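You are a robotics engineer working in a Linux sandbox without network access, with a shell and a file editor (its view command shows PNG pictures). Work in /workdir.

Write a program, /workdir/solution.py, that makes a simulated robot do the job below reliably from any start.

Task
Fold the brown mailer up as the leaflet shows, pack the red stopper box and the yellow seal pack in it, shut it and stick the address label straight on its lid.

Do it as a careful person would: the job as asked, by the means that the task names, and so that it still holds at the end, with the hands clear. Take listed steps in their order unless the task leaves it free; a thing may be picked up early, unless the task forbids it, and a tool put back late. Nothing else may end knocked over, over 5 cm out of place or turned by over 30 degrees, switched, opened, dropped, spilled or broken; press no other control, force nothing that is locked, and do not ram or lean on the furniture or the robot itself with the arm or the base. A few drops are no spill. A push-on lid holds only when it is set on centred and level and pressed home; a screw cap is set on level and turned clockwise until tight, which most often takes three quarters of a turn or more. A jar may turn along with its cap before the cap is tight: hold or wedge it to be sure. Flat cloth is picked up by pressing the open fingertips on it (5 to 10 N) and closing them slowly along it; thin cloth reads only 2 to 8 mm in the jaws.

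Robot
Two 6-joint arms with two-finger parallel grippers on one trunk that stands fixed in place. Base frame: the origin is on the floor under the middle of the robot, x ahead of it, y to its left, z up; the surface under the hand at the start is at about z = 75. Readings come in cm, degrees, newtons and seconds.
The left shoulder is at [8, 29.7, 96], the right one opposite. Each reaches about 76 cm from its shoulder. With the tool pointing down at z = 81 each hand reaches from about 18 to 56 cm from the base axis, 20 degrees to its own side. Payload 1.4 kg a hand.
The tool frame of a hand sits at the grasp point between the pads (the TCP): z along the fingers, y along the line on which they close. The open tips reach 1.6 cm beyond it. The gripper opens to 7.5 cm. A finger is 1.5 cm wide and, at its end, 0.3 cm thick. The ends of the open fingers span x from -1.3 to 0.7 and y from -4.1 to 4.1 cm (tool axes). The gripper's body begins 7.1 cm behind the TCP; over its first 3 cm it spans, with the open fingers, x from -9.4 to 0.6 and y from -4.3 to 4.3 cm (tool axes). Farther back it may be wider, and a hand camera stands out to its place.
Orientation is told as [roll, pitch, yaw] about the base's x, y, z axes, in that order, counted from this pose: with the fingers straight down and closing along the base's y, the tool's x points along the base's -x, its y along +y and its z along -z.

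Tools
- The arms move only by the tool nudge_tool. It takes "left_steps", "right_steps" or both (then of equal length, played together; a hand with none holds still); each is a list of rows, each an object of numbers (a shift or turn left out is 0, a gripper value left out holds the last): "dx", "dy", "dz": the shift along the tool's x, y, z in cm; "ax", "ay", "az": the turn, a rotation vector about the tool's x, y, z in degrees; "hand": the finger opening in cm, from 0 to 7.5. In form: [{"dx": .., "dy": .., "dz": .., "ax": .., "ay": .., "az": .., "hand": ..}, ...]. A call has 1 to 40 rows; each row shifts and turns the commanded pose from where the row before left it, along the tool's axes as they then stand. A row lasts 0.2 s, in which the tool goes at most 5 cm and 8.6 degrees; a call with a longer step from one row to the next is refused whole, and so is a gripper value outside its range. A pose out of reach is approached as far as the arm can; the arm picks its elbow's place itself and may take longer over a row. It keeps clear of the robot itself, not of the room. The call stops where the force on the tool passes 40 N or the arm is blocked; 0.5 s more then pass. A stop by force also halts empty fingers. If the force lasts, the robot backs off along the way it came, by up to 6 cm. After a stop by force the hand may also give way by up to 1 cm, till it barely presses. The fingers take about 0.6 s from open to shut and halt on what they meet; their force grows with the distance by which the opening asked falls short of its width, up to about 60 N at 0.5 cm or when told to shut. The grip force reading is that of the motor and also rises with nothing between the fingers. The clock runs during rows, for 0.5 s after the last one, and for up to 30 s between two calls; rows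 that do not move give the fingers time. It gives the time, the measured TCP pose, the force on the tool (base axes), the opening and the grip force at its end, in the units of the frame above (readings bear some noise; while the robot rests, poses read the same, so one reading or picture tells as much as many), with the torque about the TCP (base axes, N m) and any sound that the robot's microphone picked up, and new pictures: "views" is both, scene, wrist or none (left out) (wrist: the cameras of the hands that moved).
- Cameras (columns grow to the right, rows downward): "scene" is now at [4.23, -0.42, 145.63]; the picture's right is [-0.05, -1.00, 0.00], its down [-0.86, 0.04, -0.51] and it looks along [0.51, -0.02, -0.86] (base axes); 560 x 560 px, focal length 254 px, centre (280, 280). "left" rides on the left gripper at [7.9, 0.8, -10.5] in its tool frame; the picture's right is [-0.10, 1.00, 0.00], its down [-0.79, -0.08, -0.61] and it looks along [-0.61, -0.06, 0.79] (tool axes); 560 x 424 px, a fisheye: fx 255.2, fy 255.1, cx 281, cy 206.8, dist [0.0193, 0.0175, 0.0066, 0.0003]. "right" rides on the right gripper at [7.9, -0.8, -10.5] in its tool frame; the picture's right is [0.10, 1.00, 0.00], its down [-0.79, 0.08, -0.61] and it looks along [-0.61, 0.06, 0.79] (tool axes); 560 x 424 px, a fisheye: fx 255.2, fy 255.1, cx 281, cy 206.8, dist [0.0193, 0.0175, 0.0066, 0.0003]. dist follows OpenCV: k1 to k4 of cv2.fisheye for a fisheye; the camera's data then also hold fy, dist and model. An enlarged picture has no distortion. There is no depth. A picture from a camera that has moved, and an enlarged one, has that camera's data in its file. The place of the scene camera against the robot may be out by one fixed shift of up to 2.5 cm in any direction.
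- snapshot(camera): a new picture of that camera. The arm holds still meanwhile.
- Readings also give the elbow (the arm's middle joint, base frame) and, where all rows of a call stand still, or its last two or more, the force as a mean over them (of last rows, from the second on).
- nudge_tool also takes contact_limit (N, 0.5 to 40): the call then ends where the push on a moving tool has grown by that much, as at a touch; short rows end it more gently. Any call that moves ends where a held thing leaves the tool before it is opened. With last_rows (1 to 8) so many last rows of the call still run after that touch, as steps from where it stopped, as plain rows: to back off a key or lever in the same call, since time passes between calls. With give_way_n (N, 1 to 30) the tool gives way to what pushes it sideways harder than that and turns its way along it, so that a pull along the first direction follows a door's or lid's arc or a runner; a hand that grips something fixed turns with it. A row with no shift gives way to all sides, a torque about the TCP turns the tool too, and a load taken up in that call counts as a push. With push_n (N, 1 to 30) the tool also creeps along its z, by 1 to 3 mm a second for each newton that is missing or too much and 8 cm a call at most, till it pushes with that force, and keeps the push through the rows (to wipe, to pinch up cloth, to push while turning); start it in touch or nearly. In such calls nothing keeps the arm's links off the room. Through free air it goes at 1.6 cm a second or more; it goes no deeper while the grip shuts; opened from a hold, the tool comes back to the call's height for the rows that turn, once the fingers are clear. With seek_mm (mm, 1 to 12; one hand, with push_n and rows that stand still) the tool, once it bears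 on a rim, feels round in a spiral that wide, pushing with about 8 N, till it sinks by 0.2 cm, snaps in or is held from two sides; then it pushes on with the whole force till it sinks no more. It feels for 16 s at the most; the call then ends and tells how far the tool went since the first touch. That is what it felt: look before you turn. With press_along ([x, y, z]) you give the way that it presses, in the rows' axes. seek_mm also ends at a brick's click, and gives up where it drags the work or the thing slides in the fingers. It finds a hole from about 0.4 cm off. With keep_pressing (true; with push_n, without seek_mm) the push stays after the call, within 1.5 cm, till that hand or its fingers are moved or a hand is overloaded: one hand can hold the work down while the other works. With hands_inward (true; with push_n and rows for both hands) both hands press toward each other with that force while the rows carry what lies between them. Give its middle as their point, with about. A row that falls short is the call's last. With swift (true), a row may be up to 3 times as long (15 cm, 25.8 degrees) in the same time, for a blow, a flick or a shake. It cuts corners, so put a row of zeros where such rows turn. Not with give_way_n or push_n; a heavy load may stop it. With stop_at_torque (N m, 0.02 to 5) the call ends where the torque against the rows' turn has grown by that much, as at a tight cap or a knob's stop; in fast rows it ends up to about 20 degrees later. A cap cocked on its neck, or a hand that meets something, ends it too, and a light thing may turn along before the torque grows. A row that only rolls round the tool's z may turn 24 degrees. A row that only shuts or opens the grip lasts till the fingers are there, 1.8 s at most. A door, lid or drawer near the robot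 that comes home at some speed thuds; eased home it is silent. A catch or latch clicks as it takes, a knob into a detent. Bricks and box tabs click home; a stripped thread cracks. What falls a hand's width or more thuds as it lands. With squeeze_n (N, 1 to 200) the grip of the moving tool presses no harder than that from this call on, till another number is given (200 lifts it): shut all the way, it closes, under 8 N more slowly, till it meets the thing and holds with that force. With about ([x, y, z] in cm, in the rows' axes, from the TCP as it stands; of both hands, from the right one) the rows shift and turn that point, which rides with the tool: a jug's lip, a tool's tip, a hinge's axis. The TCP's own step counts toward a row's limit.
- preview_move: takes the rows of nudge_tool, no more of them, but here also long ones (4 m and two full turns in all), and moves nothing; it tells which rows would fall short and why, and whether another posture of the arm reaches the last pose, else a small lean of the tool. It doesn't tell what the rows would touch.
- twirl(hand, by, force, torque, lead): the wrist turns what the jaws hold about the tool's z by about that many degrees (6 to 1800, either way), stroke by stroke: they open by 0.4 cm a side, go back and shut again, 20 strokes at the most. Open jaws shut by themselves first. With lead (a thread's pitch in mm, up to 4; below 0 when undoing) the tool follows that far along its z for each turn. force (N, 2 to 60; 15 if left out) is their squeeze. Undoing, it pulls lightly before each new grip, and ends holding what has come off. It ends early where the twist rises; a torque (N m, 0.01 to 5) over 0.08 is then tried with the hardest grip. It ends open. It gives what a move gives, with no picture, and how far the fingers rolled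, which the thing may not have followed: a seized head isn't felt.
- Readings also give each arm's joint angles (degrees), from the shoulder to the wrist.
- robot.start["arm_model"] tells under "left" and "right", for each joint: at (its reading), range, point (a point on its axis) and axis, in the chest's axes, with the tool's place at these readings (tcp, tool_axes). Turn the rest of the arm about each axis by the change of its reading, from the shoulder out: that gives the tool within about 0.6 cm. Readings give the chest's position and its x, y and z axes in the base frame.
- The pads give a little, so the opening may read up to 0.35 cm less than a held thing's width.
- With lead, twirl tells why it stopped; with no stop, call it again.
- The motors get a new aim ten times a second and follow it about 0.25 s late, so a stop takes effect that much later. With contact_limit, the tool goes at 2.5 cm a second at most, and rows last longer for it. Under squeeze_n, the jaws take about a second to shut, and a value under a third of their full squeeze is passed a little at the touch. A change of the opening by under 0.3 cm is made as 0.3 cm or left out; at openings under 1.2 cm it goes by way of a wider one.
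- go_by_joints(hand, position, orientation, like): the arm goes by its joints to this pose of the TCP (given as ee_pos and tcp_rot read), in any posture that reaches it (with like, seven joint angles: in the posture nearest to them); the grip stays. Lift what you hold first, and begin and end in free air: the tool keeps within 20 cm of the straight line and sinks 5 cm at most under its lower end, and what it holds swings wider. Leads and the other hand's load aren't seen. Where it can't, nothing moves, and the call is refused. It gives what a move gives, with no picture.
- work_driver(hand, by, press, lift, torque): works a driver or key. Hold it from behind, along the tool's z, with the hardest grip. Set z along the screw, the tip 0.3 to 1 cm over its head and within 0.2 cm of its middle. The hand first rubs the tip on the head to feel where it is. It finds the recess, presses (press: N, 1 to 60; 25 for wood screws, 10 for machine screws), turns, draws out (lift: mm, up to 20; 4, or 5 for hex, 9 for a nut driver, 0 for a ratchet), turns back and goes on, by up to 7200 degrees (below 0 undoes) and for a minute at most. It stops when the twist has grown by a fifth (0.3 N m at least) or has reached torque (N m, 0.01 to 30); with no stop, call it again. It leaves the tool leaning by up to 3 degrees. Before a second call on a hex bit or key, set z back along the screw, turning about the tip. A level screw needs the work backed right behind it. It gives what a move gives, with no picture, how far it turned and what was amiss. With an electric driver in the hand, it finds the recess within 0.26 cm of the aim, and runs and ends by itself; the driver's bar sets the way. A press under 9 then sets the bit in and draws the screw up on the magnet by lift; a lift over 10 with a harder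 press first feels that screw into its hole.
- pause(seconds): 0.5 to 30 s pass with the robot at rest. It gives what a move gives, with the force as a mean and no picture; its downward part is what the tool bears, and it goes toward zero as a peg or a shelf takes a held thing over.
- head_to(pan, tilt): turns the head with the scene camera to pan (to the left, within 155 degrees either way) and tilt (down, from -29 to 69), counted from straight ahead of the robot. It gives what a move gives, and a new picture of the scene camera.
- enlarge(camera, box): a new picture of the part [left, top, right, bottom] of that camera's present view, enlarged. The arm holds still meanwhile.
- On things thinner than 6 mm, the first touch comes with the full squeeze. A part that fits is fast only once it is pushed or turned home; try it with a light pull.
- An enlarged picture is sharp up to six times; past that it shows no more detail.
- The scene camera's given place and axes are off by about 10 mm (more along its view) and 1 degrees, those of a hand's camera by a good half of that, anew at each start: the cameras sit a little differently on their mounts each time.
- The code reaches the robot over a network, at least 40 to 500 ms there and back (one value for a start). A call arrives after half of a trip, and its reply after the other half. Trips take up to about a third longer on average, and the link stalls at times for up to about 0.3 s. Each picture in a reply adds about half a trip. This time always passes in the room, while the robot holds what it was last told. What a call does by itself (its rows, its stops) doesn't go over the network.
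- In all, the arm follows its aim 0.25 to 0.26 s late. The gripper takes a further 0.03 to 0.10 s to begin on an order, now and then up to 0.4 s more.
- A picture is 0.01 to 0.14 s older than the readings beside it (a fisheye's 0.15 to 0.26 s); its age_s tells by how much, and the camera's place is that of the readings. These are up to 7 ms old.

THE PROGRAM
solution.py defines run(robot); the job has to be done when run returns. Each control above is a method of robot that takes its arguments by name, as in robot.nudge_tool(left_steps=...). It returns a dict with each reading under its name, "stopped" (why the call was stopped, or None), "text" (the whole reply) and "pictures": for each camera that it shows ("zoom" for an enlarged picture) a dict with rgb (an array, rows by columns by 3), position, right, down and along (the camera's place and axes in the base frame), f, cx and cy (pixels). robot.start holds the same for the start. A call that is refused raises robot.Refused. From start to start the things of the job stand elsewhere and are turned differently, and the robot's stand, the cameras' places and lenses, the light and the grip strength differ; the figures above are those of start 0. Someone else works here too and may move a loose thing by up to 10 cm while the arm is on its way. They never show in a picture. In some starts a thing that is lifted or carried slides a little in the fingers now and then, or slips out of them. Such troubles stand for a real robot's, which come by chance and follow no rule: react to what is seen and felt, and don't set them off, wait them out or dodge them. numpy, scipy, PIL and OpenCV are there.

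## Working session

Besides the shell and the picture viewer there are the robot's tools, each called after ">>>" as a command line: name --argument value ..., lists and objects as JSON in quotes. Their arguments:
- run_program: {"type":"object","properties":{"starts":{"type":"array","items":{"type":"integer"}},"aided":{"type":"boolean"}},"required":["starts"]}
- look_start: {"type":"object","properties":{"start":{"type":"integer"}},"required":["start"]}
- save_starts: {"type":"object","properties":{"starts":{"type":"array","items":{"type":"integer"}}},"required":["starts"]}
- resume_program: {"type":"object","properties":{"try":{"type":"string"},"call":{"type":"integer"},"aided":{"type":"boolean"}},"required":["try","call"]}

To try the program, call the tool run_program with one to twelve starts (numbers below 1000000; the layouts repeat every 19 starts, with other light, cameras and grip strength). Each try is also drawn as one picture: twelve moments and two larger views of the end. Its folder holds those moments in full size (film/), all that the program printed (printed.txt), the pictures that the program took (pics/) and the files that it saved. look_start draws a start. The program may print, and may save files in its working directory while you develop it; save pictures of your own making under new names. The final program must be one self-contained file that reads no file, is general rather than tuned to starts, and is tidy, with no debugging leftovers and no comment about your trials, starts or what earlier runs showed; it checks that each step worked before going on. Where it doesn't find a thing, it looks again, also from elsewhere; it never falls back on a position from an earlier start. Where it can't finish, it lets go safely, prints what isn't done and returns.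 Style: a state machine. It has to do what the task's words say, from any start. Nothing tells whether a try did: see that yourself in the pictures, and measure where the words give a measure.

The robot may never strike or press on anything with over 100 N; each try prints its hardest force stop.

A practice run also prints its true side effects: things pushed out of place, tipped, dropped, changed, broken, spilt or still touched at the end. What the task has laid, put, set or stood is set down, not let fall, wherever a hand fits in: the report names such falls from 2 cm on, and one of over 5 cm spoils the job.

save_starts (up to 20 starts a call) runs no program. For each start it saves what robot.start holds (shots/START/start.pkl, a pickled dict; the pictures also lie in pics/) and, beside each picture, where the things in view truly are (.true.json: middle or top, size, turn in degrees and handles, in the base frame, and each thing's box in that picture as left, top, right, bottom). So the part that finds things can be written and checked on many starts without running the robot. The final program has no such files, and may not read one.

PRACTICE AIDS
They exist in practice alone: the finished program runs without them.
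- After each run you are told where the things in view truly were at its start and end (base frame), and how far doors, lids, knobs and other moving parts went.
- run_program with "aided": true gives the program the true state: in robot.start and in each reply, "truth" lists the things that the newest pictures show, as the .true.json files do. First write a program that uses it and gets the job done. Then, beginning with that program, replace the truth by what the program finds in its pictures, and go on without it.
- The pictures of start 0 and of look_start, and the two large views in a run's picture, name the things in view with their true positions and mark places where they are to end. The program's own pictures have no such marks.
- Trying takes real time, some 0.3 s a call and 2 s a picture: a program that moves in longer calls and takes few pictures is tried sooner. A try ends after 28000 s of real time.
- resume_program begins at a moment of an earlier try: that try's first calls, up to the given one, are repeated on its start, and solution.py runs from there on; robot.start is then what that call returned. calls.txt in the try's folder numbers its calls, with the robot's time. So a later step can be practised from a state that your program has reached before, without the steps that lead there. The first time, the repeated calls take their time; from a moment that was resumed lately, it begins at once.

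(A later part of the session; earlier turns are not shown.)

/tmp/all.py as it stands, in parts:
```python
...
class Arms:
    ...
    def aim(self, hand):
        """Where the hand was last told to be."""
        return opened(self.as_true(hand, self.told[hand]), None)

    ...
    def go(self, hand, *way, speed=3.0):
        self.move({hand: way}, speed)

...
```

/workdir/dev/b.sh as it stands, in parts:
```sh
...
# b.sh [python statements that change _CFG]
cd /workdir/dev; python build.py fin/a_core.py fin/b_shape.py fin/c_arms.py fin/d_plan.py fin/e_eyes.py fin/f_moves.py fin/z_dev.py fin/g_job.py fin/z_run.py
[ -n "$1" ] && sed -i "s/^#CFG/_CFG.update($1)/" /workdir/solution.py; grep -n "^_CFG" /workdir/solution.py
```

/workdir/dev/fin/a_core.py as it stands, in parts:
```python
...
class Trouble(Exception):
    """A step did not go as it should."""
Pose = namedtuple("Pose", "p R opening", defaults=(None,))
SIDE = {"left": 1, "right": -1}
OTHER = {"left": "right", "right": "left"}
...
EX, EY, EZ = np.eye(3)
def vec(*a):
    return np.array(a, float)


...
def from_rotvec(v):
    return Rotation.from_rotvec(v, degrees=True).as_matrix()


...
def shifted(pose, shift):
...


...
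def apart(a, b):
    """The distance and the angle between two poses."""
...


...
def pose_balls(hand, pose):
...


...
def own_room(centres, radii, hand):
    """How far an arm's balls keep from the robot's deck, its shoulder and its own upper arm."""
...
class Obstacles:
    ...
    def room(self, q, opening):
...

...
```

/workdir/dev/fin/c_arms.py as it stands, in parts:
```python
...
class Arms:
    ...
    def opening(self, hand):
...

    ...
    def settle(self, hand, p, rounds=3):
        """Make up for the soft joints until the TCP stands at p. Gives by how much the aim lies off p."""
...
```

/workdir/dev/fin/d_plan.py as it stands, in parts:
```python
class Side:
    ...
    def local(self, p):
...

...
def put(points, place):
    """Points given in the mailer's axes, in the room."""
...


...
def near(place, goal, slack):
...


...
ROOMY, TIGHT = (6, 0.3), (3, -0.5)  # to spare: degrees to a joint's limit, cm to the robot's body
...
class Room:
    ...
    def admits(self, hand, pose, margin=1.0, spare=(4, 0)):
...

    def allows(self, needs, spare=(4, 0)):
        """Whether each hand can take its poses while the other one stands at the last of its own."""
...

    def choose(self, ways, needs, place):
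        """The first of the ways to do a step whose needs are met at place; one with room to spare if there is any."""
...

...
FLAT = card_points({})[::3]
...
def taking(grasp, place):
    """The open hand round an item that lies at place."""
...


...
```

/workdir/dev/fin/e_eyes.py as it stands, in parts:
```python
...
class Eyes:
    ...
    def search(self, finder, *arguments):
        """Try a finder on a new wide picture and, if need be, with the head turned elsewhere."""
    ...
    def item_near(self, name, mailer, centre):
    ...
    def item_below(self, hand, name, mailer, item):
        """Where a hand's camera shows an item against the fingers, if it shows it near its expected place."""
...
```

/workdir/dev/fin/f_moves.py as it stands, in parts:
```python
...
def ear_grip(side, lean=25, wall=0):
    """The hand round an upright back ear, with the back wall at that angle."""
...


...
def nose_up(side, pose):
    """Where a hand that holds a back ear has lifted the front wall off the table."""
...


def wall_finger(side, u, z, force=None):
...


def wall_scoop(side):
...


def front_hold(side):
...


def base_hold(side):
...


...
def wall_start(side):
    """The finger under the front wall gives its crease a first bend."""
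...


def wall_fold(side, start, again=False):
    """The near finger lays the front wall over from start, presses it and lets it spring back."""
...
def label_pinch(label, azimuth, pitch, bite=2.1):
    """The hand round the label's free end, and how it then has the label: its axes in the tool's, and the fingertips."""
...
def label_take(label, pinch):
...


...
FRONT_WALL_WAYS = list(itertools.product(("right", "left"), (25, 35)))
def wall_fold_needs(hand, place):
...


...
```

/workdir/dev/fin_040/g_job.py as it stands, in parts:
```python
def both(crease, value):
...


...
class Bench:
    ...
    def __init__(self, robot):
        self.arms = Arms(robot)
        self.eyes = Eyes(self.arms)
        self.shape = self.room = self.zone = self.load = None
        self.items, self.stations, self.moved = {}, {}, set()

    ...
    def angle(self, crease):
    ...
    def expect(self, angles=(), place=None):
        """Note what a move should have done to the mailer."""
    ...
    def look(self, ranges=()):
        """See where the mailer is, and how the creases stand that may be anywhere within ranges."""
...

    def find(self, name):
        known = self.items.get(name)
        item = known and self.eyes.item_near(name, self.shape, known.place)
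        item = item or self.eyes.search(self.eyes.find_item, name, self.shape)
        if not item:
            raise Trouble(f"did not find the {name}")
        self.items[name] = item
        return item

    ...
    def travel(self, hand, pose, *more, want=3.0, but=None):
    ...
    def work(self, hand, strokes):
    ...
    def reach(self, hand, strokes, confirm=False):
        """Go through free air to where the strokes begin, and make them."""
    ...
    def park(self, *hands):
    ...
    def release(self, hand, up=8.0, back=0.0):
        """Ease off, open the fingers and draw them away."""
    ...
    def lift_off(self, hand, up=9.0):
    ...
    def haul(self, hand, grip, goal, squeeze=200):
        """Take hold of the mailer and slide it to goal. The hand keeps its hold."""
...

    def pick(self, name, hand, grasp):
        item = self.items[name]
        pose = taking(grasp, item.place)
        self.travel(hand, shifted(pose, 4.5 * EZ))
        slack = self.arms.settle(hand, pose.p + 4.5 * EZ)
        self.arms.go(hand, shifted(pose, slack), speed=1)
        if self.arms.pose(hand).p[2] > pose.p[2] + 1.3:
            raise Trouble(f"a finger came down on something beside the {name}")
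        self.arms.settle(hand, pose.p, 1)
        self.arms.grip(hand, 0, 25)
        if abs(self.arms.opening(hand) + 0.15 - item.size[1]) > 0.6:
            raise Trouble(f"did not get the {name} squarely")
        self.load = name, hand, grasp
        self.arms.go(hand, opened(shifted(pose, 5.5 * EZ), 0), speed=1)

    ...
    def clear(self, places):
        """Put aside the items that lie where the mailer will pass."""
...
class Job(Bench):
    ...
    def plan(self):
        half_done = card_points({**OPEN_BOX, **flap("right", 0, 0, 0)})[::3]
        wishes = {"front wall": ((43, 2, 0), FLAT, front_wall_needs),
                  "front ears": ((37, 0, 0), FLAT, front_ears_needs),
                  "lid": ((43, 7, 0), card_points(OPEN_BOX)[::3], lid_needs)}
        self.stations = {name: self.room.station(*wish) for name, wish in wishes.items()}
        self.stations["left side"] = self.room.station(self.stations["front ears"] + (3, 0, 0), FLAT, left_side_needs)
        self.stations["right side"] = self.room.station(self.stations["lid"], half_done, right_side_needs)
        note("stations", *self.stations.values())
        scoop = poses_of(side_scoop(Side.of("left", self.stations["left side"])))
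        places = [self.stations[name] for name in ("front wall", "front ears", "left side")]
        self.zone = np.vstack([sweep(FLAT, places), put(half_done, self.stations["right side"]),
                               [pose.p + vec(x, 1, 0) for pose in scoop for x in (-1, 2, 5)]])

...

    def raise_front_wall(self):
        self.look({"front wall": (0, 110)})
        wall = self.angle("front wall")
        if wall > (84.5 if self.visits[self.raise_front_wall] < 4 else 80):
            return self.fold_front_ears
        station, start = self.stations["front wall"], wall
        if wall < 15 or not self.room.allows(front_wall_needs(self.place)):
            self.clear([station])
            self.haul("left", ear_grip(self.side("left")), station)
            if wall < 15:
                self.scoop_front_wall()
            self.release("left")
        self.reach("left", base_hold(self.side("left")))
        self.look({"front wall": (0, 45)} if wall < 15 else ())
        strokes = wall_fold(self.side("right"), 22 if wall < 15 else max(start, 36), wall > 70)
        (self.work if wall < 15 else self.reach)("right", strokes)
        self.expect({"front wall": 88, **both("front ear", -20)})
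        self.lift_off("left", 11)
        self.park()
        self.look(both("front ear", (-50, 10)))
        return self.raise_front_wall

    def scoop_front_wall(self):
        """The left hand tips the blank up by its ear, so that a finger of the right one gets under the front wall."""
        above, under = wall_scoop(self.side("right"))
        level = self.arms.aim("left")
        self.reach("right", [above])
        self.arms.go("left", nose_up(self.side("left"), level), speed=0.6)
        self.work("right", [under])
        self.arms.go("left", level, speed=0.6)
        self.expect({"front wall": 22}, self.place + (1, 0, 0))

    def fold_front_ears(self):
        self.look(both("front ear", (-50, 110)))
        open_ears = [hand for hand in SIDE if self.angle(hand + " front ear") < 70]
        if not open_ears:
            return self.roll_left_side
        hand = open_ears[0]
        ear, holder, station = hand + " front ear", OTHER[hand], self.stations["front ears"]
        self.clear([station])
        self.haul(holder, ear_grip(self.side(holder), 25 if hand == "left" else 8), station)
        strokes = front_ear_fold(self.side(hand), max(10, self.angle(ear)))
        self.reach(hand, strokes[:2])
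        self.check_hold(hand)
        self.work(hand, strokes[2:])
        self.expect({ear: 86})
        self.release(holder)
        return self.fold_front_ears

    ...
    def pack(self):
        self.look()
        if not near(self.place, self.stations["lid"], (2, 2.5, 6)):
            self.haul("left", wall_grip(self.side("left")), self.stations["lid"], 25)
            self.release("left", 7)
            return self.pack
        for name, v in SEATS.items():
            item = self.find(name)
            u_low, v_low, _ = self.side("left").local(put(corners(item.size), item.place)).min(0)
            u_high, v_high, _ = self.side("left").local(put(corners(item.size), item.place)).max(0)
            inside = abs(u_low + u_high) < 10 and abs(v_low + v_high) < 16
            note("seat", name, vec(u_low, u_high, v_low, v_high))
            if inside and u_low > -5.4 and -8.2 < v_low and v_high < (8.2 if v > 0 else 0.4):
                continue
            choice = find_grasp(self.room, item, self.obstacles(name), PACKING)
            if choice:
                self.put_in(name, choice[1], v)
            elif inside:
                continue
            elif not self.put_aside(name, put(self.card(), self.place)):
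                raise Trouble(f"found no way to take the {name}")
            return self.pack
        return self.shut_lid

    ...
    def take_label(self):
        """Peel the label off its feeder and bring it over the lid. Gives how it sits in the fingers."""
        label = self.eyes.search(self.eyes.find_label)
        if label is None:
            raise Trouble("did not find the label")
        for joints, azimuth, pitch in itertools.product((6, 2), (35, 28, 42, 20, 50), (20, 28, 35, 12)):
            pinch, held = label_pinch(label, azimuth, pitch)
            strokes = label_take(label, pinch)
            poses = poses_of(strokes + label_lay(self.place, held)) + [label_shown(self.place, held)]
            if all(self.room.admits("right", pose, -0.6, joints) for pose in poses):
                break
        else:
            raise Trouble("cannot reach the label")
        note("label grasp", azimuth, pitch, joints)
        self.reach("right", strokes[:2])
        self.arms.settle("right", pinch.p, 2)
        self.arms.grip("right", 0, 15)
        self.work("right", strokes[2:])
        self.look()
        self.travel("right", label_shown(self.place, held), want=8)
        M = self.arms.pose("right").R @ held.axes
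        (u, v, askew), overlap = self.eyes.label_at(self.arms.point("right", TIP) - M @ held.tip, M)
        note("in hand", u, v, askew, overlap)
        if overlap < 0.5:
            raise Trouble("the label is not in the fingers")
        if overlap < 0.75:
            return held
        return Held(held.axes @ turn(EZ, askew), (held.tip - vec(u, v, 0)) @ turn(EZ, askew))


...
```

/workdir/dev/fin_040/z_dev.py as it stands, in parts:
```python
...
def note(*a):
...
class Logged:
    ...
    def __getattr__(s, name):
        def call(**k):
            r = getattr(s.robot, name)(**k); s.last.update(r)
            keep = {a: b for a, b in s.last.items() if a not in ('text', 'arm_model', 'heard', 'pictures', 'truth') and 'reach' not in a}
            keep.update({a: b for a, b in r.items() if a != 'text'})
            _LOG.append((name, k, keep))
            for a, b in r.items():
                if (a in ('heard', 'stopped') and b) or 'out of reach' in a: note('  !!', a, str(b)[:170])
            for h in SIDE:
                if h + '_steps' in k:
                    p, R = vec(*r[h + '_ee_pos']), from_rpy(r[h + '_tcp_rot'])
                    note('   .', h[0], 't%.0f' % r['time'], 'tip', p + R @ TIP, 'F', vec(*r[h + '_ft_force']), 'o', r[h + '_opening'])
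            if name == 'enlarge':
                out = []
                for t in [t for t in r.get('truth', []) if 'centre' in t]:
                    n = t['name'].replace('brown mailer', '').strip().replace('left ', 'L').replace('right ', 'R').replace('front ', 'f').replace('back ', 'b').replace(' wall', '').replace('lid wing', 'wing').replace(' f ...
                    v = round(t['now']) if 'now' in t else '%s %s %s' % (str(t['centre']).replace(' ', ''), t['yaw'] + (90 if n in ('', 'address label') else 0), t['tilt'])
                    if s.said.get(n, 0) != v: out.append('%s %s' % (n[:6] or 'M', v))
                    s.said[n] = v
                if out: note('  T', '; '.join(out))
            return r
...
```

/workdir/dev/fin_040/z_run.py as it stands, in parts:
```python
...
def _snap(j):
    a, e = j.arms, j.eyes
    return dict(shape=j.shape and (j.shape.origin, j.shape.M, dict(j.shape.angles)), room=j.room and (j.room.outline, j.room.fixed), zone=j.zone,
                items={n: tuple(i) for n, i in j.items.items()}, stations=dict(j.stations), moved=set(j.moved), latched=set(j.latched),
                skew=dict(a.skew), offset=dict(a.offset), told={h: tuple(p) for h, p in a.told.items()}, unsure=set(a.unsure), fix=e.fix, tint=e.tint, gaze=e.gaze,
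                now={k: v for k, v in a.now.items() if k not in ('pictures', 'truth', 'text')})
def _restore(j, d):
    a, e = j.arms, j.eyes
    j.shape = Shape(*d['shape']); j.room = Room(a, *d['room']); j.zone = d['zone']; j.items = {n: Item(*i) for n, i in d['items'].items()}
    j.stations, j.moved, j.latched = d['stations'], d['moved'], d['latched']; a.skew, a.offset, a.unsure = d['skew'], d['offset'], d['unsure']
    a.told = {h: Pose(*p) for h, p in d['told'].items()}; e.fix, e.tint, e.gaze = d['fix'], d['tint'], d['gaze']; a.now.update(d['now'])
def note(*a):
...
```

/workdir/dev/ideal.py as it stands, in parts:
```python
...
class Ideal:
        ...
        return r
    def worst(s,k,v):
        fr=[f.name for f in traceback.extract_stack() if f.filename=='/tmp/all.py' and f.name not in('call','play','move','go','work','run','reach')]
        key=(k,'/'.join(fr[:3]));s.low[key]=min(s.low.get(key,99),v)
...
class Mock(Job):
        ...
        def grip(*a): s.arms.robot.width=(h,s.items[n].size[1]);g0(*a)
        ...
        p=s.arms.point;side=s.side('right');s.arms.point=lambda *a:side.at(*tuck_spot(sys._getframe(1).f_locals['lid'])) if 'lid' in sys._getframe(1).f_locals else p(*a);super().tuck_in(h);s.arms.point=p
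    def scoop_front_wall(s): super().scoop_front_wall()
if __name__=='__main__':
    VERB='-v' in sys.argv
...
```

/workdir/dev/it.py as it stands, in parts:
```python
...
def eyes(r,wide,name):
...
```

```bash
cd /workdir/dev; python - <<'E'
def sub(f,a,b,n=1):
    s=open(f).read(); assert s.count(a)==1,(f,a,s.count(a)); open(f,'w').write(s.replace(a,b))
f='fin/g_job.py'
sub(f,"self.items, self.stations, self.moved = {}, {}, set()","self.items, self.stations, self.unseen, self.moved = {}, {}, {}, set()")
sub(f,'''    def find(self, name):
        known = self.items.get(name)
        item = known and self.eyes.item_near(name, self.shape, known.place)
        item = item or self.eyes.search(self.eyes.find_item, name, self.shape)
        if not item:''','''    def in_box(self, item):
        return near(self.side("left").local(put(np.zeros(3), item.place)), 0, (5, 8, 1))

    def find(self, name):
        """Look for an item. One that was put in the box and shows nowhere else is hidden by the box's walls."""
        known = self.items.get(name)
        item = known and self.eyes.item_near(name, self.shape, known.place)
        item = item or self.eyes.search(self.eyes.find_item, name, self.shape) or (known and self.in_box(known) and known)
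        if not item:''')
sub(f,'''    def pick(self, name, hand, grasp):
        item = self.items[name]
        pose = taking(grasp, item.place)
        self.travel(hand, shifted(pose, 4.5 * EZ))
        slack = self.arms.settle(hand, pose.p + 4.5 * EZ)
        self.arms.go(hand, shifted(pose, slack), speed=1)
''','''    def haul_by_ear(self, hand, lean, goal):
        """Haul by a back ear. Where that grip is out of reach, another one first brings the mailer nearer."""
        for first, first_lean in [(hand, lean), *itertools.product((hand, OTHER[hand]), (25, 35, 8))]:
            if self.room.admits(first, ear_grip(self.side(first), first_lean)):
                break
        else:
            first, first_lean = hand, lean
        self.haul(first, ear_grip(self.side(first), first_lean), goal)
        if (first, first_lean) != (hand, lean):
            self.release(first)
            if first != hand:
                self.park(first)
            self.haul(hand, ear_grip(self.side(hand), lean), goal)

    def check_below(self, name, hand):
        """The item as the hand over it sees it. If it does not, the scene camera has to show it there twice."""
        item = self.items[name]
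        seen = self.eyes.item_below(hand, name, self.shape, item)
        if not seen and not near(self.unseen.get(name, np.zeros(3)), item.place, (1, 1, 5)):
            self.unseen[name] = item.place
            raise Trouble(f"the {name} is not under the hand")
        return seen or item

    def pick(self, name, hand, grasp):
        above = shifted(taking(grasp, self.items[name].place), 4.5 * EZ)
        self.travel(hand, above)
        slack = self.arms.settle(hand, above.p)
        item = self.check_below(name, hand)
        pose = taking(grasp, item.place)
        if apart(shifted(pose, 4.5 * EZ), above)[0] > 0.4:
            self.arms.go(hand, shifted(pose, slack + 4.5 * EZ), speed=1)
            slack = self.arms.settle(hand, pose.p + 4.5 * EZ)
        self.arms.go(hand, shifted(pose, slack), speed=1)
''')
s=open(f).read()
a=s.index('    def raise_front_wall(');b=s.index('    def fold_front_ears(')
s=s[:a]+'''    def raise_front_wall(self):
        self.look({"front wall": (0, 110)})
        wall, station = self.angle("front wall"), self.stations["front wall"]
        if wall > (84.5 if self.visits[self.raise_front_wall] < 4 else 80):
            return self.fold_front_ears
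        hand, lean = self.room.choose(FRONT_WALL_WAYS, front_wall_needs, station)
        holder, flat = OTHER[hand], wall < 28
        if flat or not self.room.allows(wall_fold_needs(hand, self.place)):
            self.clear([station])
            self.haul_by_ear(holder, lean, station)
            if flat:
                self.start_front_wall(hand)
            else:
                self.release(holder)
        self.reach(holder, base_hold(self.side(holder)))
        if not flat:
            self.reach(hand, [(2, [wall_finger(self.side(hand), -15, z) for z in (7, 2)])])
        self.look({"front wall": (0, 110)})
        if self.angle("front wall") < 26:
            raise Trouble("the front wall did not come up")
        self.work(hand, wall_fold(self.side(hand), max(36, self.angle("front wall")), wall > 70))
        self.expect({"front wall": 88, **both("front ear", -20)})
        self.lift_off(holder, 11)
        self.park()
        self.look(both("front ear", (-50, 10)))
        return self.raise_front_wall

    def start_front_wall(self, hand):
        """The other hand tips the blank up by its ear, so that a finger gets under the front wall and can bend it."""
        holder = OTHER[hand]
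        above, under = wall_scoop(self.side(hand))
        level = self.arms.aim(holder)
        self.reach(hand, [above])
        self.arms.go(holder, nose_up(self.side(holder), level), speed=0.6)
        self.work(hand, [under])
        self.arms.go(holder, level, speed=0.6)
        self.expect({"front wall": 22}, self.place + (1, 0, 0))
        self.release(holder)
        self.reach(holder, front_hold(self.side(holder)))
        self.look({"front wall": (0, 45)})
        self.work(hand, wall_start(self.side(hand)))
        self.expect({"front wall": 38})
        self.lift_off(holder, 4)

'''+s[b:]
open(f,'w').write(s)
sub(f,'''self.haul(holder, ear_grip(self.side(holder), 25 if hand == "left" else 8), station)''','''self.haul_by_ear(holder, 8, station)''')
sub(f,'''(43, 2, 0), FLAT, front_wall_needs),''','''(43, 2, 0), FLAT, front_wall_needs, FRONT_WALL_WAYS),''')
sub(f,'''                self.haul("left", ear_grip(self.side("left")), station)
                self.release("left")
            side = self.side("left")''','''                self.haul_by_ear("left", 8, station)
                self.release("left")
            side = self.side("left")''')
sub(f,'''            inside = abs(u_low + u_high) < 10 and abs(v_low + v_high) < 16
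''','''            inside = self.in_box(item)
''')
sub(f,'''        for joints, azimuth, pitch in itertools.product((6, 2), (35, 28, 42, 20, 50), (20, 28, 35, 12)):''','''        for spare, azimuth, pitch in itertools.product((ROOMY, (2, -1)), (35, 28, 42, 20, 50), (20, 28, 35, 12)):''')
sub(f,'''pose, -0.6, joints) for''','''pose, -1.2, spare) for''')
sub(f,'''        note("label grasp", azimuth, pitch, joints)
        self.reach("right", strokes[:2])
        self.arms.settle("right", pinch.p, 2)
        self.arms.grip("right", 0, 15)
        self.work("right", strokes[2:])
''','''        note("label grasp", azimuth, pitch, spare)
        self.reach("right", strokes[:2])
        self.arms.settle("right", pinch.p, 2)
        self.arms.grip("right", 0, 15)
        if self.arms.opening("right") < 0.015:
            self.arms.grip("right", 4.5)
            pinch = label_pinch(label, azimuth, pitch, 3)[0]
            self.arms.settle("right", pinch.p, 2)
            self.arms.grip("right", 0, 15)
        self.work("right", label_take(label, pinch)[2:])
''')
sub(f,'''        if overlap < 0.5:
            raise Trouble("the label is not in the fingers")
        if overlap < 0.75:
            return held''','''        seen = overlap > 0.75 and np.hypot(u, v) < 3.5
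        if not seen and self.arms.opening("right") < 0.015:
            raise Trouble("the label is not in the fingers")
        if not seen:
            return held''')
f='fin/z_dev.py'
sub(f,"if h + '_steps' in k:","if h + '_steps' in k and name == 'nudge_tool':")
sub(f,"            for h in SIDE:\n                if","            if name == 'preview_move': note('  preview', r['text'][-150:].replace('\\n', ' '))\n            for h in SIDE:\n                if")
f='fin/z_run.py'
sub(f,"gaze=e.gaze,","gaze=e.gaze, hc=dict(e.hand_cameras),")
sub(f,"a.now.update(d['now'])","a.now.update(d['now']); e.hand_cameras = d.get('hc') or {h: (np.zeros(3), None) for h in SIDE}")
f='ideal.py'
sub(f,"    def worst(s,k,v):","    def preview_move(s,**k):\n        (h,rr),=k.items();h=h.split('_')[0];p,R=s.cmd[h][:2]\n        for w in rr: p=p+R@vec(w['dx'],w['dy'],w['dz']);R=R@from_rotvec(vec(w['ax'],w['ay'],w['az']))\n        o=own_room(*pose_balls(h,Pose(p,R,4)),h);print('     preview %.1f'%o);return {'text':'fall short' if o<-1.2 else 'ok'}\n    def worst(s,k,v):")
sub(f,"    def scoop_front_wall(s): super().scoop_front_wall()\n","    def check_below(s,n,h): return s.items[n]\n    def start_front_wall(s,h): print('     scoop',h,s.room.choose(FRONT_WALL_WAYS,front_wall_needs,s.stations['front wall']));super().start_front_wall(h)\n")
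E
grep -h "o 0.0[0-9]" ../runs/040_start{19,24,27}/log.txt | awk '{print $NF}' | sort | uniq -c; grep -B8 -A6 "in hand" ../runs/040_start{19,24,27}/log.txt | cut -c1-150 | cut -d/ -f4- | head -70; (timeout 550 python ideal.py 0 1 2 3 4 5 6 7 8 > /tmp/i1.txt 2>&1 & timeout 550 python ideal.py 9 10 11 12 13 14 15 16 17 18 > /tmp/i2.txt 2>&1; wait); cat /tmp/i1.txt /tmp/i2.txt | cut -c1-330
```

```text
    345 0.00
      6 0.03
      5 0.04
      6 0.05
log.txt-301    . r t690 tip [44.4,-39.6,83.0] F [-0.1,-1.8,2.7] o 0.03
log.txt-302    . r t691 tip [43.0,-40.2,84.3] F [1.8,-4.1,-1.5] o 0.03
log.txt-303    . r t693 tip [43.0,-40.1,88.3] F [-0.4,0.1,0.0] o 0.03
log.txt-304   T addres [44.2,-38.2,86.9] 27.0 24; mailer [73.7,-33.5,88.3] -81.0 0
log.txt-304   look 0.84 [39.4,8.5,8.8]
log.txt-304 route right 3 0
log.txt-305    . r t700 tip [36.0,4.7,88.6] F [-1.3,-1.6,2.3] o 0.03
log.txt-306   T addres [37.6,6.2,87.3] 11.0 28; Rwing 89
log.txt:306 in hand -2.45 -0.14 3.52 0.92
log.txt-307    . r t702 tip [39.7,5.4,86.6] F [0.5,0.5,0.4] o 0.03
log.txt-308    . r t704 tip [39.2,5.4,83.5] F [-0.5,-0.8,1.5] o 0.03
log.txt-309    . l t708 tip [41.9,8.5,83.8] F [-0.8,0.1,1.3] o 0.00
log.txt-310    . l t711 tip [41.7,8.6,82.6] F [1.8,-0.5,8.1] o 0.00
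log.txt-311    . r t713 tip [37.3,5.1,83.5] F [1.4,0.3,-0.2] o 1.32
log.txt-312    . r t714 tip [36.5,5.0,87.8] F [1.2,2.4,-1.7] o 1.32
--
log.txt-339    . r t710 tip [37.6,-42.7,82.7] F [-1.6,2.4,0.3] o 0.00
log.txt-340    . r t711 tip [36.5,-43.2,84.3] F [0.2,-0.3,-0.4] o 0.00
log.txt-341    . r t713 tip [36.5,-43.1,88.3] F [-0.1,0.0,-0.9] o 0.00
log.txt-342   T mailer [69.0,-44.2,88.3] -107.0 0
log.txt-342   look 0.83 [42.8,5.9,3.4]
log.txt-342 route right 3 0
log.txt-343    . r t721 tip [39.4,2.6,88.2] F [1.1,0.1,1.8] o 0.00
log.txt-344   T Rwing 89
log.txt:344 in hand 9.13 -0.48 -0.28 0.65
log.txt-345    . r t722 tip [41.2,2.5,88.1] F [-0.1,0.1,-1.9] o 0.00
log.txt-346    . r t726 tip [40.3,2.6,83.5] F [-0.4,-0.8,0.7] o 0.00
log.txt-347    . l t730 tip [44.9,5.6,84.2] F [0.2,0.4,1.7] o 0.00
log.txt-348    . l t733 tip [44.7,5.7,82.5] F [0.3,0.2,8.0] o 0.00
log.txt-349    . r t735 tip [37.2,2.3,83.5] F [-0.3,-1.1,0.4] o 1.29
log.txt-350    . r t736 tip [36.0,2.2,90.0] F [1.0,0.6,-1.9] o 1.29
--
log.txt-374    . r t787 tip [37.1,-42.9,82.4] F [0.3,-3.6,-2.7] o 4.45
log.txt-375    . r t788 tip [37.4,-43.0,82.6] F [0.3,-0.1,-0.4] o 4.45
log.txt-376    . r t791 tip [37.4,-43.0,82.7] F [-0.1,0.3,-0.5] o 0.00
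log.txt-377    . r t793 tip [36.5,-43.2,84.4] F [0.7,-3.7,-1.9] o 0.00
log.txt-378    . r t794 tip [36.5,-43.2,88.4] F [0.6,-0.9,-1.0] o 0.00
log.txt-379   look 0.83 [42.8,5.9,3.4]
log.txt-379 route right 3 0
log.txt-380    . r t803 tip [39.2,2.6,88.4] F [1.1,-0.4,1.0] o 0.00
log.txt:381 in hand 9.30 -0.81 -0.51 0.65
log.txt-382    . r t804 tip [41.2,2.5,88.2] F [-1.5,-1.0,0.6] o 0.00
log.txt-383    . r t808 tip [40.2,2.6,83.7] F [0.2,0.2,1.0] o 0.00
log.txt-384    . l t812 tip [44.8,5.6,84.1] F [1.3,-0.3,0.6] o 0.00
log.txt-385    . l t815 tip [44.8,5.7,82.5] F [1.2,-1.0,6.4] o 0.00
log.txt-386    . r t817 tip [37.2,2.4,83.4] F [0.2,0.3,-1.6] o 1.29
log.txt-387    . r t819 tip [36.2,2.0,89.9] F [1.5,0.1,-2.0] o 1.29
--
log.txt-410    . r t869 tip [37.3,-42.9,82.5] F [-0.5,-0.7,-0.6] o 4.52
log.txt-411    . r t872 tip [37.4,-43.0,82.7] F [0.4,-0.4,-0.2] o 0.00
log.txt-412    . r t874 tip [36.4,-43.0,84.3] F [0.9,-2.2,-2.7] o 0.00
log.txt-413    . r t875 tip [36.4,-42.9,88.4] F [0.9,-2.1,-2.0] o 0.00
log.txt-414   T addres [40.7,-40.8,82.5] 20.0 0
log.txt-414   look 0.83 [42.8,5.9,3.4]
log.txt-414 route right 3 0
log.txt-415    . r t883 tip [39.1,2.5,88.5] F [1.4,0.5,-0.1] o 0.00
log.txt:416 in hand 9.30 -0.85 -0.38 0.65
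log.txt-417    . r t885 tip [41.3,2.5,88.3] F [-1.1,0.1,-0.8] o 0.00
log.txt-418    . r t888 tip [40.3,2.8,83.6] F [0.0,0.1,0.5] o 0.00
log.txt-419    . l t893 tip [45.0,5.6,84.2] F [0.6,0.2,1.8] o 0.00
log.txt-420    . l t895 tip [44.6,5.7,82.5] F [-1.3,0.2,6.2] o 0.00
log.txt-421    . r t898 tip [37.3,2.4,83.4] F [-0.5,0.6,-0.9] o 1.29
log.txt-422    . r t899 tip [36.0,2.3,90.2] F [0.2,0.4,-1.5] o 1.29
--
log.txt-446    . r t951 tip [37.7,-43.0,82.8] F [-0.9,-3.1,0.6] o 0.15
log.txt-447    . r t953 tip [36.8,-43.0,84.3] F [1.2,0.5,0.1] o 0.04
log.txt-448    . r t954 tip [36.7,-43.0,88.5] F [2.2,-2.7,-1.4] o 0.04
log.txt-449   T addres [39.7,-41.5,85.5] 20.0 33
log.txt-449   look 0.83 [42.8,5.9,3.4]
log.txt-449 route right 3 0
== layout 0
     stations [43.0,5.0,0.0] [36.0,0.0,0.0] [44.0,6.0,0.0] [37.0,1.0,0.0] [43.0,8.0,0.0]
     plan 1.3s
     scoop right ('right', 25)
     label grasp 42 35 (6, 0.3)
Done. The label lies 0 degrees off straight.
     t 817 calls 242 cpu 11 fixedr stick_label/take_label/grip 0.2; fixedr stick_label/take_label 0.5
== layout 1
     stations [42.0,3.0,0.0] [37.0,0.0,0.0] [44.0,6.0,0.0] [40.0,0.0,0.0] [44.0,6.0,0.0]
     plan 0.9s
     shove (('back', 1), ('front', -1)) [35.0,2.0,0.0]
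     scoop left ('left', 25)
     label grasp 35 20 (6, 0.3)
Done. The label lies 0 degrees off straight.
     t 855 calls 250 cpu 11 fixedr stick_label/take_label 0.1; fixedr stick_label/take_label/grip -0.3
== layout 2
     stations [43.0,2.0,0.0] [36.0,1.0,0.0] [44.0,6.0,0.0] [39.0,1.0,0.0] [46.0,9.0,0.0]
     plan 1.8s
     aside yellow seal pack ('left', Grasp(lean=30, back=0, askew=0, roll=0, end=0)) [39.1,32.8,-15.0] [35.5,36.5,12.4]
     scoop right ('right', 25)
     preview -2.6
     preview -2.2
     preview -2.6
     preview -2.0
     preview -1.5
     preview -1.2
     aside red stopper box ('left', Grasp(lean=24, back=0, askew=-17, roll=0, end=0)) [23.8,29.3,-47.0] [29.5,26.0,-49.7]
     label grasp 35 28 (6, 0.3)
Done. The label lies 0 degrees off straight.
     t 915 calls 281 cpu 13 fixedr stick_label/take_label/grip 0.3; fixedr stick_label/take_label 0.5
== layout 3
     stations [43.0,2.0,0.0] [37.0,0.0,0.0] [44.0,6.0,0.0] [40.0,0.0,0.0] [44.0,6.0,0.0]
     plan 1.2s
     shove (('front', 1), ('back', -1)) [35.0,2.0,0.0]
     aside red stopper box ('left', Grasp(lean=30, back=0, askew=0, roll=0, end=0)) [55.6,21.3,11.0] [61.0,26.0,-24.2]
     scoop right ('right', 25)
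     label grasp 35 20 (6, 0.3)
Done. The label lies 0 degrees off straight.
     t 883 calls 260 cpu 12 Jl park/travel 0.9; fixedr stick_label/take_label 0.2; fixedr stick_label/take_label/grip -0.1
== layout 4
     stations [43.0,2.0,0.0] [34.0,0.0,0.0] [44.0,6.0,0.0] [36.0,2.0,0.0] [44.0,6.0,0.0]
     plan 1.1s
     scoop right ('right', 25)
     label grasp 35 20 (6, 0.3)
Done. The label lies 0 degrees off straight.
     t 846 calls 251 cpu 11 fixedr stick_label/take_label 0.1; fixedr stick_label/take_label/grip -0.2
== layout 5
     stations [43.0,2.0,0.0] [37.0,0.0,0.0] [44.0,6.0,0.0] [40.0,0.0,0.0] [44.0,6.0,0.0]
     plan 1.1s
     aside yellow seal pack ('left', Grasp(lean=30, back=0, askew=0, roll=0, end=0)) [35.5,28.3,17.0] [32.5,33.5,27.5]
     aside red stopper box ('left', Grasp(lean=30, back=0, askew=0, roll=0, end=0)) [47.2,12.9,-14.0] [58.0,24.5,-6.0]
     scoop right ('right', 25)
     label grasp 35 20 (6, 0.3)
Done. The label lies 0 degrees off straight.
     t 885 calls 271 cpu 11 fixedr stick_label/take_label/grip -0.0; fixedr stick_label/take_label 0.2
== layout 6
     stations [40.0,5.0,0.0] [38.0,2.0,5.0] [44.0,6.0,0.0] [39.0,3.0,5.0] [44.0,6.0,-5.0]
     plan 1.2s
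     preview -1.1
     aside red stopper box ('left', Grasp(lean=30, back=0, askew=0, roll=0, end=0)) [20.7,21.5,-82.0] [28.0,38.0,60.0]
     scoop left ('left', 25)
     label grasp 35 20 (2, -1)
Done. The label lies 0 degrees off straight.
     t 865 calls 261 cpu 23 bodyl fold_back_ears/clear/put_aside -2.3; fixedr roll_right_side/roll_side 0.4; fixedr stick_label/take_label 0.3; fixedr stick_label/take_label/grip -0.0
== layout 7
     stations [43.0,2.0,0.0] [37.0,0.0,0.0] [44.0,6.0,0.0] [40.0,0.0,0.0] [44.0,6.0,0.0]
     plan 0.8s
     aside red stopper box ('left', Grasp(lean=30, back=0, askew=0, roll=0, end=0)) [31.4,26.4,-50.0] [31.0,33.5,48.0]
     scoop right ('right', 25)
     aside yellow seal pack ('left', Grasp(lean=38, back=0, askew=-22, roll=0, end=0)) [64.3,23.8,73.0] [64.0,24.5,-5.4]
     label grasp 35 20 (6, 0.3)
Done. The label lies 0 degrees off straight.
     t 873 calls 262 cpu 11 fixedr stick_label/take_label 0.3; fixedr stick_label/take_label/grip 0.1
== layout 8
     stations [43.0,2.0,0.0] [37.0,0.0,0.0] [44.0,6.0,0.0] [40.0,0.0,0.0] [44.0,8.0,0.0]
     plan 1.1s
     shove (('back', 1), ('front', -1)) [35.0,2.0,0.0]
     aside red stopper box ('left', Grasp(lean=30, back=0, askew=0, roll=0, end=0)) [46.4,30.1,-48.0] [47.5,35.0,-33.1]
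     scoop right ('right', 25)
     label grasp 42 20 (6, 0.3)
Done. The label lies 0 degrees off straight.
     t 872 calls 260 cpu 11 fixedr stick_label/take_label -0.3; fixedr stick_label/take_label/grip -0.1
== layout 9
     stations [43.0,2.0,0.0] [37.0,0.0,0.0] [44.0,6.0,0.0] [40.0,0.0,0.0] [44.0,6.0,0.0]
     plan 1.1s
     aside red stopper box ('left', Grasp(lean=30, back=0, askew=0, roll=0, end=0)) [49.5,30.2,-14.0] [50.5,33.5,-35.5]
     scoop right ('right', 25)
     aside yellow seal pack ('left', Grasp(lean=52, back=0, askew=0, roll=0, end=0)) [71.4,25.8,-42.0] [67.0,26.0,-3.8]
     label grasp 35 20 (6, 0.3)
Done. The label lies 0 degrees off straight.
     t 867 calls 262 cpu 11 fixedr stick_label/take_label 0.1; fixedr stick_label/take_label/grip -0.1
== layout 10
     stations [43.0,2.0,0.0] [37.0,0.0,0.0] [44.0,6.0,0.0] [40.0,0.0,0.0] [44.0,6.0,0.0]
     plan 1.1s
     aside yellow seal pack ('left', Grasp(lean=30, back=0, askew=0, roll=0, end=0)) [43.4,25.2,5.0] [58.0,26.0,-4.4]
     aside red stopper box ('left', Grasp(lean=30, back=0, askew=0, roll=0, end=0)) [47.5,13.5,-29.0] [26.5,21.5,-62.5]
     aside red stopper box ('left', Grasp(lean=30, back=0, askew=0, roll=0, end=0)) [26.5,21.5,-62.5] None
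     scoop right ('right', 25)
     label grasp 35 20 (6, 0.3)
Done. The label lies 0 degrees off straight.
     t 889 calls 271 cpu 10 fixedr stick_label/take_label 0.0; fixedr stick_label/take_label/grip -0.2
== layout 11
     stations [43.0,4.0,0.0] [36.0,1.0,0.0] [44.0,6.0,0.0] [39.0,3.0,0.0] [44.0,10.0,0.0]
     plan 2.0s
     aside yellow seal pack ('left', Grasp(lean=30, back=0, askew=0, roll=0, end=0)) [51.8,33.5,13.0] [53.5,35.0,-34.0]
     scoop right ('right', 25)
     aside red stopper box ('left', Grasp(lean=45, back=1, askew=-12, roll=0, end=0)) [69.1,27.0,55.0] [67.0,27.5,-2.3]
     label grasp 35 28 (6, 0.3)
Done. The label lies 0 degrees off straight.
     t 900 calls 272 cpu 12 card raise_front_wall/start_front_wall 0.8; card raise_front_wall 0.8; card fold_front_ears 0.8; card fold_front_ears/haul_by_ear/haul 0.8; fixedr stick_label/take_label 0.1; fixedr stick_label/take_label/grip -0.3
== layout 12
     stations [43.0,2.0,0.0] [37.0,0.0,0.0] [44.0,6.0,0.0] [40.0,0.0,0.0] [42.0,6.0,0.0]
     plan 1.0s
     shove (('wing', -1), ('wing', 1)) [43.5,7.0,-122.1]
     aside yellow seal pack ('left', Grasp(lean=30, back=0, askew=17, roll=0, end=0)) [62.0,17.2,-81.0] [62.5,24.5,-5.6]
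     aside red stopper box ('left', Grasp(lean=30, back=0, askew=0, roll=0, end=0)) [39.8,24.2,-13.0] [32.5,30.5,41.1]
     shove (('front', 1), ('wing', -1)) [35.0,2.0,0.0]
     aside red stopper box ('left', Grasp(lean=30, back=0, askew=0, roll=0, end=0)) [32.5,30.5,41.1] [50.5,30.5,-19.4]
     scoop right ('right', 25)
     label grasp 35 20 (6, 0.3)
Done. The label lies 0 degrees off straight.
     t 985 calls 298 cpu 16 fixedr stick_label/take_label/grip 0.2; fixedr stick_label/take_label 0.4
== layout 13
     stations [39.0,6.0,-5.0] [37.0,3.0,5.0] [44.0,6.0,0.0] [37.0,3.0,5.0] [41.0,6.0,-5.0]
     plan 1.5s
     scoop left ('left', 25)
     preview -2.1
     label grasp 35 20 (6, 0.3)
Done. The label lies 0 degrees off straight.
     t 850 calls 254 cpu 41 card raise_front_wall/start_front_wall 0.6; card raise_front_wall 0.6; card fold_front_ears 0.6; card fold_front_ears/haul_by_ear/haul 0.6; fixedr stick_label/take_label 0.1; fixedr stick_label/take_label/grip -0.1
== layout 14
     stations [42.0,2.0,0.0] [37.0,0.0,0.0] [44.0,6.0,0.0] [40.0,0.0,0.0] [43.0,6.0,0.0]
     plan 1.6s
     aside yellow seal pack ('left', Grasp(lean=30, back=0, askew=0, roll=0, end=0)) [49.7,22.2,-68.0] [58.0,24.5,-6.0]
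     aside red stopper box ('left', Grasp(lean=30, back=0, askew=0, roll=0, end=0)) [35.9,31.1,-17.0] [34.0,35.0,30.1]
     scoop right ('right', 25)
     label grasp 42 20 (6, 0.3)
Done. The label lies 0 degrees off straight.
     t 849 calls 262 cpu 15 fixedr stick_label/take_label 0.3; fixedr stick_label/take_label/grip 0.2
== layout 15
     stations [40.0,8.0,10.0] [36.0,3.0,5.0] [44.0,6.0,0.0] [37.0,6.0,5.0] [46.0,14.0,5.0]
     plan 14.2s
     shove (('back', 1), ('front', -1)) [35.0,4.0,5.0]
     aside yellow seal pack ('left', Grasp(lean=30, back=0, askew=0, roll=0, end=0)) [50.8,46.7,-82.0] [49.0,47.0,21.6]
     scoop right ('right', 25)
     label grasp 35 35 (6, 0.3)
Done. The label lies 0 degrees off straight.
     t 903 calls 269 cpu 31 fixedr stick_label/take_label 0.2; fixedr stick_label/take_label/grip -0.1
== layout 16
     stations [43.0,2.0,0.0] [37.0,0.0,0.0] [44.0,6.0,0.0] [40.0,0.0,0.0] [44.0,8.0,0.0]
     plan 1.7s
     shove (('wing', 1), ('wing', -1)) [35.0,2.0,0.0]
     aside red stopper box ('left', Grasp(lean=30, back=0, askew=0, roll=0, end=0)) [47.7,32.6,-5.0] [47.5,35.0,-33.1]
     scoop right ('right', 25)
     label grasp 42 20 (6, 0.3)
Done. The label lies 0 degrees off straight.
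     t 873 calls 260 cpu 15 fixedr stick_label/take_label 0.4; fixedr stick_label/take_label/grip 0.1
== layout 17
     stations [43.0,2.0,0.0] [37.0,0.0,0.0] [44.0,6.0,0.0] [40.0,0.0,0.0] [44.0,6.0,0.0]
     plan 1.2s
     aside yellow seal pack ('left', Grasp(lean=52, back=2, askew=22, roll=0, end=0)) [75.7,12.2,-44.0] [67.0,24.5,-5.2]
     aside red stopper box ('left', Grasp(lean=30, back=0, askew=0, roll=0, end=0)) [53.2,23.1,5.0] [53.5,32.0,-17.6]
     scoop right ('right', 25)
     label grasp 35 20 (6, 0.3)
Done. The label lies 0 degrees off straight.
     t 892 calls 271 cpu 15 fixedr stick_label/take_label -0.0; fixedr stick_label/take_label/grip -0.2
== layout 18
     stations [43.0,2.0,0.0] [37.0,0.0,0.0] [44.0,6.0,0.0] [40.0,0.0,0.0] [44.0,6.0,0.0]
     plan 1.6s
     shove (('back', 1), ('front', -1)) [35.0,2.0,0.0]
     aside yellow seal pack ('left', Grasp(lean=30, back=0, askew=0, roll=0, end=0)) [47.1,26.1,-67.0] [50.5,33.5,-35.5]
     aside red stopper box ('left', Grasp(lean=30, back=0, askew=0, roll=0, end=0)) [58.0,17.6,12.0] [61.0,24.5,-5.7]
     scoop right ('right', 25)
     label grasp 35 20 (6, 0.3)
Done. The label lies 0 degrees off straight.
     t 892 calls 270 cpu 14 fixedr stick_label/take_label 0.1; fixedr stick_label/take_label/grip -0.2
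```

```bash
cd /workdir/runs; for s in 19 24 27; do echo == $s; grep "T .*addres\|in hand\|on lid\|label\|T M" 040_start$s/log.txt | tail -9 | cut -c1-170; done; python - <<'E'
import pickle
for s in (19,24,27):
    L=pickle.load(open('/workdir/runs/040_start%d/log.pkl'%s,'rb'))
    for i,(n,a,r) in enumerate(L):
        if n=='enlarge' and i>len(L)-60:
            print(s,i,[(t['name'][:7],t['centre'],t['yaw'],t['tilt']) for t in r['truth'] if t['name'] in('address label','brown mailer')],r['right_ee_pos'],r['right_tcp_rot'])
E
```

```text
== 19
295 on lid 0.17 -0.01 -0.68 0.00
297 label 1.01 [46.5,-37.3,24.4] 0.98
297 label grasp 35 20 6
304   T addres [44.2,-38.2,86.9] 27.0 24; mailer [73.7,-33.5,88.3] -81.0 0
306   T addres [37.6,6.2,87.3] 11.0 28; Rwing 89
306 in hand -2.45 -0.14 3.52 0.92
327 == stick_label 2 t 752.20
329   T M [39.4,8.4,75.1] 7.0 0; red st [39.7,11.8,76.7] 7.0 0; yellow [40.5,5.4,76.2] -173.0 0; addres [40.8,6.7,82.2] 8.0 2
330 on lid 1.00 -0.08 0.32 0.98
== 24
440 on lid 0.16 -0.00 -0.00 0.00
442 label 0.91 [40.0,-40.7,18.8] 0.96
442 label grasp 35 28 6
449   T addres [39.7,-41.5,85.5] 20.0 33
451   T addres [42.5,3.7,87.4] 3.0 28
451 in hand 0.41 -0.88 -3.50 0.93
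472 == stick_label 5 t 1015.30
474   T addres [43.0,4.6,82.2] 5.0 2
475 on lid -0.22 0.18 0.97 0.97
== 27
315 on lid 0.08 -0.00 -0.52 0.00
317 label 0.94 [45.5,-35.8,11.0] 0.96
317 label grasp 35 20 6
323   T addres [44.3,-36.2,87.3] 14.0 26
325   T addres [39.7,6.6,87.0] 11.0 29; Rwing 89
325 in hand -0.91 -0.33 0.94 0.87
346 == stick_label 2 t 764.30
348   T red st [40.9,11.9,76.7] 4.0 0; yellow [41.6,5.7,76.2] -176.0 0; addres [41.7,7.3,82.2] 7.0 2
349 on lid 0.52 0.07 0.32 0.97
19 274 [('brown m', [41.4, 9.2, 75.1], -85.0, 0), ('address', [45.8, -37.6, 82.5], -66.0, 0)] [29.6, 3.56, 95.63] [-63.6, -6.8, 108.2]
19 278 [('brown m', [41.1, 9.0, 75.1], -82.0, 0), ('address', [45.8, -37.6, 82.5], -66.0, 0)] [28.31, 7.08, 91.58] [20.5, 0.5, 4.9]
19 292 [('brown m', [39.6, 8.5, 75.1], -82.0, 0), ('address', [45.8, -37.6, 82.5], -66.0, 0)] [21.62, -40.14, 100.21] [0.6, -0.3, -0.7]
19 293 [('brown m', [39.6, 8.5, 75.1], -82.0, 0), ('address', [45.8, -37.6, 82.5], -66.0, 0)] [21.62, -40.14, 100.21] [0.6, -0.3, -0.7]
19 294 [('brown m', [39.6, 8.5, 75.1], -82.0, 0), ('address', [45.8, -37.6, 82.5], -66.0, 0)] [21.62, -40.14, 100.21] [0.6, -0.3, -0.7]
19 296 [('brown m', [39.6, 8.5, 75.1], -82.0, 0), ('address', [45.8, -37.6, 82.5], -66.0, 0)] [21.62, -40.13, 100.2] [0.6, -0.3, -0.7]
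19 303 [('brown m', [39.6, 8.5, 75.1], -82.0, 0), ('address', [44.2, -38.2, 86.9], -63.0, 24)] [42.18, -41.39, 88.78] [71.1, 0.4, -32.2]
19 305 [('brown m', [39.6, 8.5, 75.1], -82.0, 0), ('address', [37.6, 6.2, 87.3], -79.0, 28)] [34.92, 3.61, 89.05] [71.8, 12.2, -48.7]
19 328 [('brown m', [39.4, 8.4, 75.1], -83.0, 0), ('address', [40.8, 6.7, 82.2], -82.0, 2)] [21.38, -39.96, 99.95] [0.7, -0.2, -1.0]
19 329 [('brown m', [39.4, 8.4, 75.1], -83.0, 0), ('address', [40.8, 6.7, 82.2], -82.0, 2)] [21.38, -39.96, 99.95] [0.7, -0.2, -1.0]
24 438 [('brown m', [42.8, 6.2, 75.1], -86.0, 0), ('address', [40.7, -40.8, 82.5], -70.0, 0)] [22.2, -39.84, 99.94] [3.3, 2.0, -0.2]
24 439 [('brown m', [42.8, 6.2, 75.1], -86.0, 0), ('address', [40.7, -40.8, 82.5], -70.0, 0)] [22.2, -39.84, 99.94] [3.3, 2.0, -0.2]
24 441 [('brown m', [42.8, 6.2, 75.1], -86.0, 0), ('address', [40.7, -40.8, 82.5], -70.0, 0)] [22.2, -39.84, 99.94] [3.3, 2.0, -0.2]
24 448 [('brown m', [42.8, 6.2, 75.1], -86.0, 0), ('address', [39.7, -41.5, 85.5], -70.0, 33)] [35.91, -44.22, 89.2] [64.7, 3.4, -36.7]
24 450 [('brown m', [42.8, 6.2, 75.1], -86.0, 0), ('address', [42.5, 3.7, 87.4], -87.0, 28)] [38.2, 1.6, 88.95] [68.5, 13.6, -52.1]
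24 473 [('brown m', [42.8, 6.2, 75.1], -86.0, 0), ('address', [43.0, 4.6, 82.2], -85.0, 2)] [21.87, -39.81, 100.0] [3.4, 2.0, -0.5]
24 474 [('brown m', [42.8, 6.2, 75.1], -86.0, 0), ('address', [43.0, 4.6, 82.2], -85.0, 2)] [21.87, -39.81, 100.0] [3.4, 2.0, -0.5]
27 294 [('brown m', [41.3, 9.0, 75.1], -84.0, 0), ('address', [45.5, -36.3, 82.5], -80.0, 0)] [30.04, 3.18, 95.76] [-64.2, -6.0, 107.8]
27 298 [('brown m', [41.2, 8.9, 75.1], -84.0, 0), ('address', [45.5, -36.3, 82.5], -80.0, 0)] [28.84, 6.57, 91.72] [17.9, -0.5, 4.9]
27 312 [('brown m', [40.8, 8.9, 75.1], -83.0, 0), ('address', [45.5, -36.3, 82.5], -80.0, 0)] [22.2, -39.91, 100.21] [-1.5, 1.3, -0.5]
27 313 [('brown m', [40.8, 8.9, 75.1], -83.0, 0), ('address', [45.5, -36.3, 82.5], -80.0, 0)] [22.2, -39.91, 100.21] [-1.5, 1.3, -0.5]
27 314 [('brown m', [40.8, 8.9, 75.1], -83.0, 0), ('address', [45.5, -36.3, 82.5], -80.0, 0)] [22.2, -39.91, 100.21] [-1.5, 1.3, -0.5]
27 316 [('brown m', [40.8, 8.9, 75.1], -83.0, 0), ('address', [45.5, -36.3, 82.5], -80.0, 0)] [22.19, -39.89, 100.2] [-1.5, 1.4, -0.5]
27 322 [('brown m', [40.8, 8.9, 75.1], -83.0, 0), ('address', [44.3, -36.2, 87.3], -76.0, 26)] [40.72, -38.81, 88.91] [67.8, 2.0, -44.6]
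27 324 [('brown m', [40.8, 8.9, 75.1], -83.0, 0), ('address', [39.7, 6.6, 87.0], -79.0, 29)] [36.35, 4.01, 88.91] [70.3, 12.5, -51.7]
27 347 [('brown m', [40.8, 8.9, 75.1], -83.0, 0), ('address', [41.7, 7.3, 82.2], -83.0, 2)] [21.91, -39.92, 100.05] [-1.3, 1.6, -0.9]
27 348 [('brown m', [40.8, 8.9, 75.1], -83.0, 0), ('address', [41.7, 7.3, 82.2], -83.0, 2)] [21.91, -39.92, 100.05] [-1.3, 1.6, -0.9]
```

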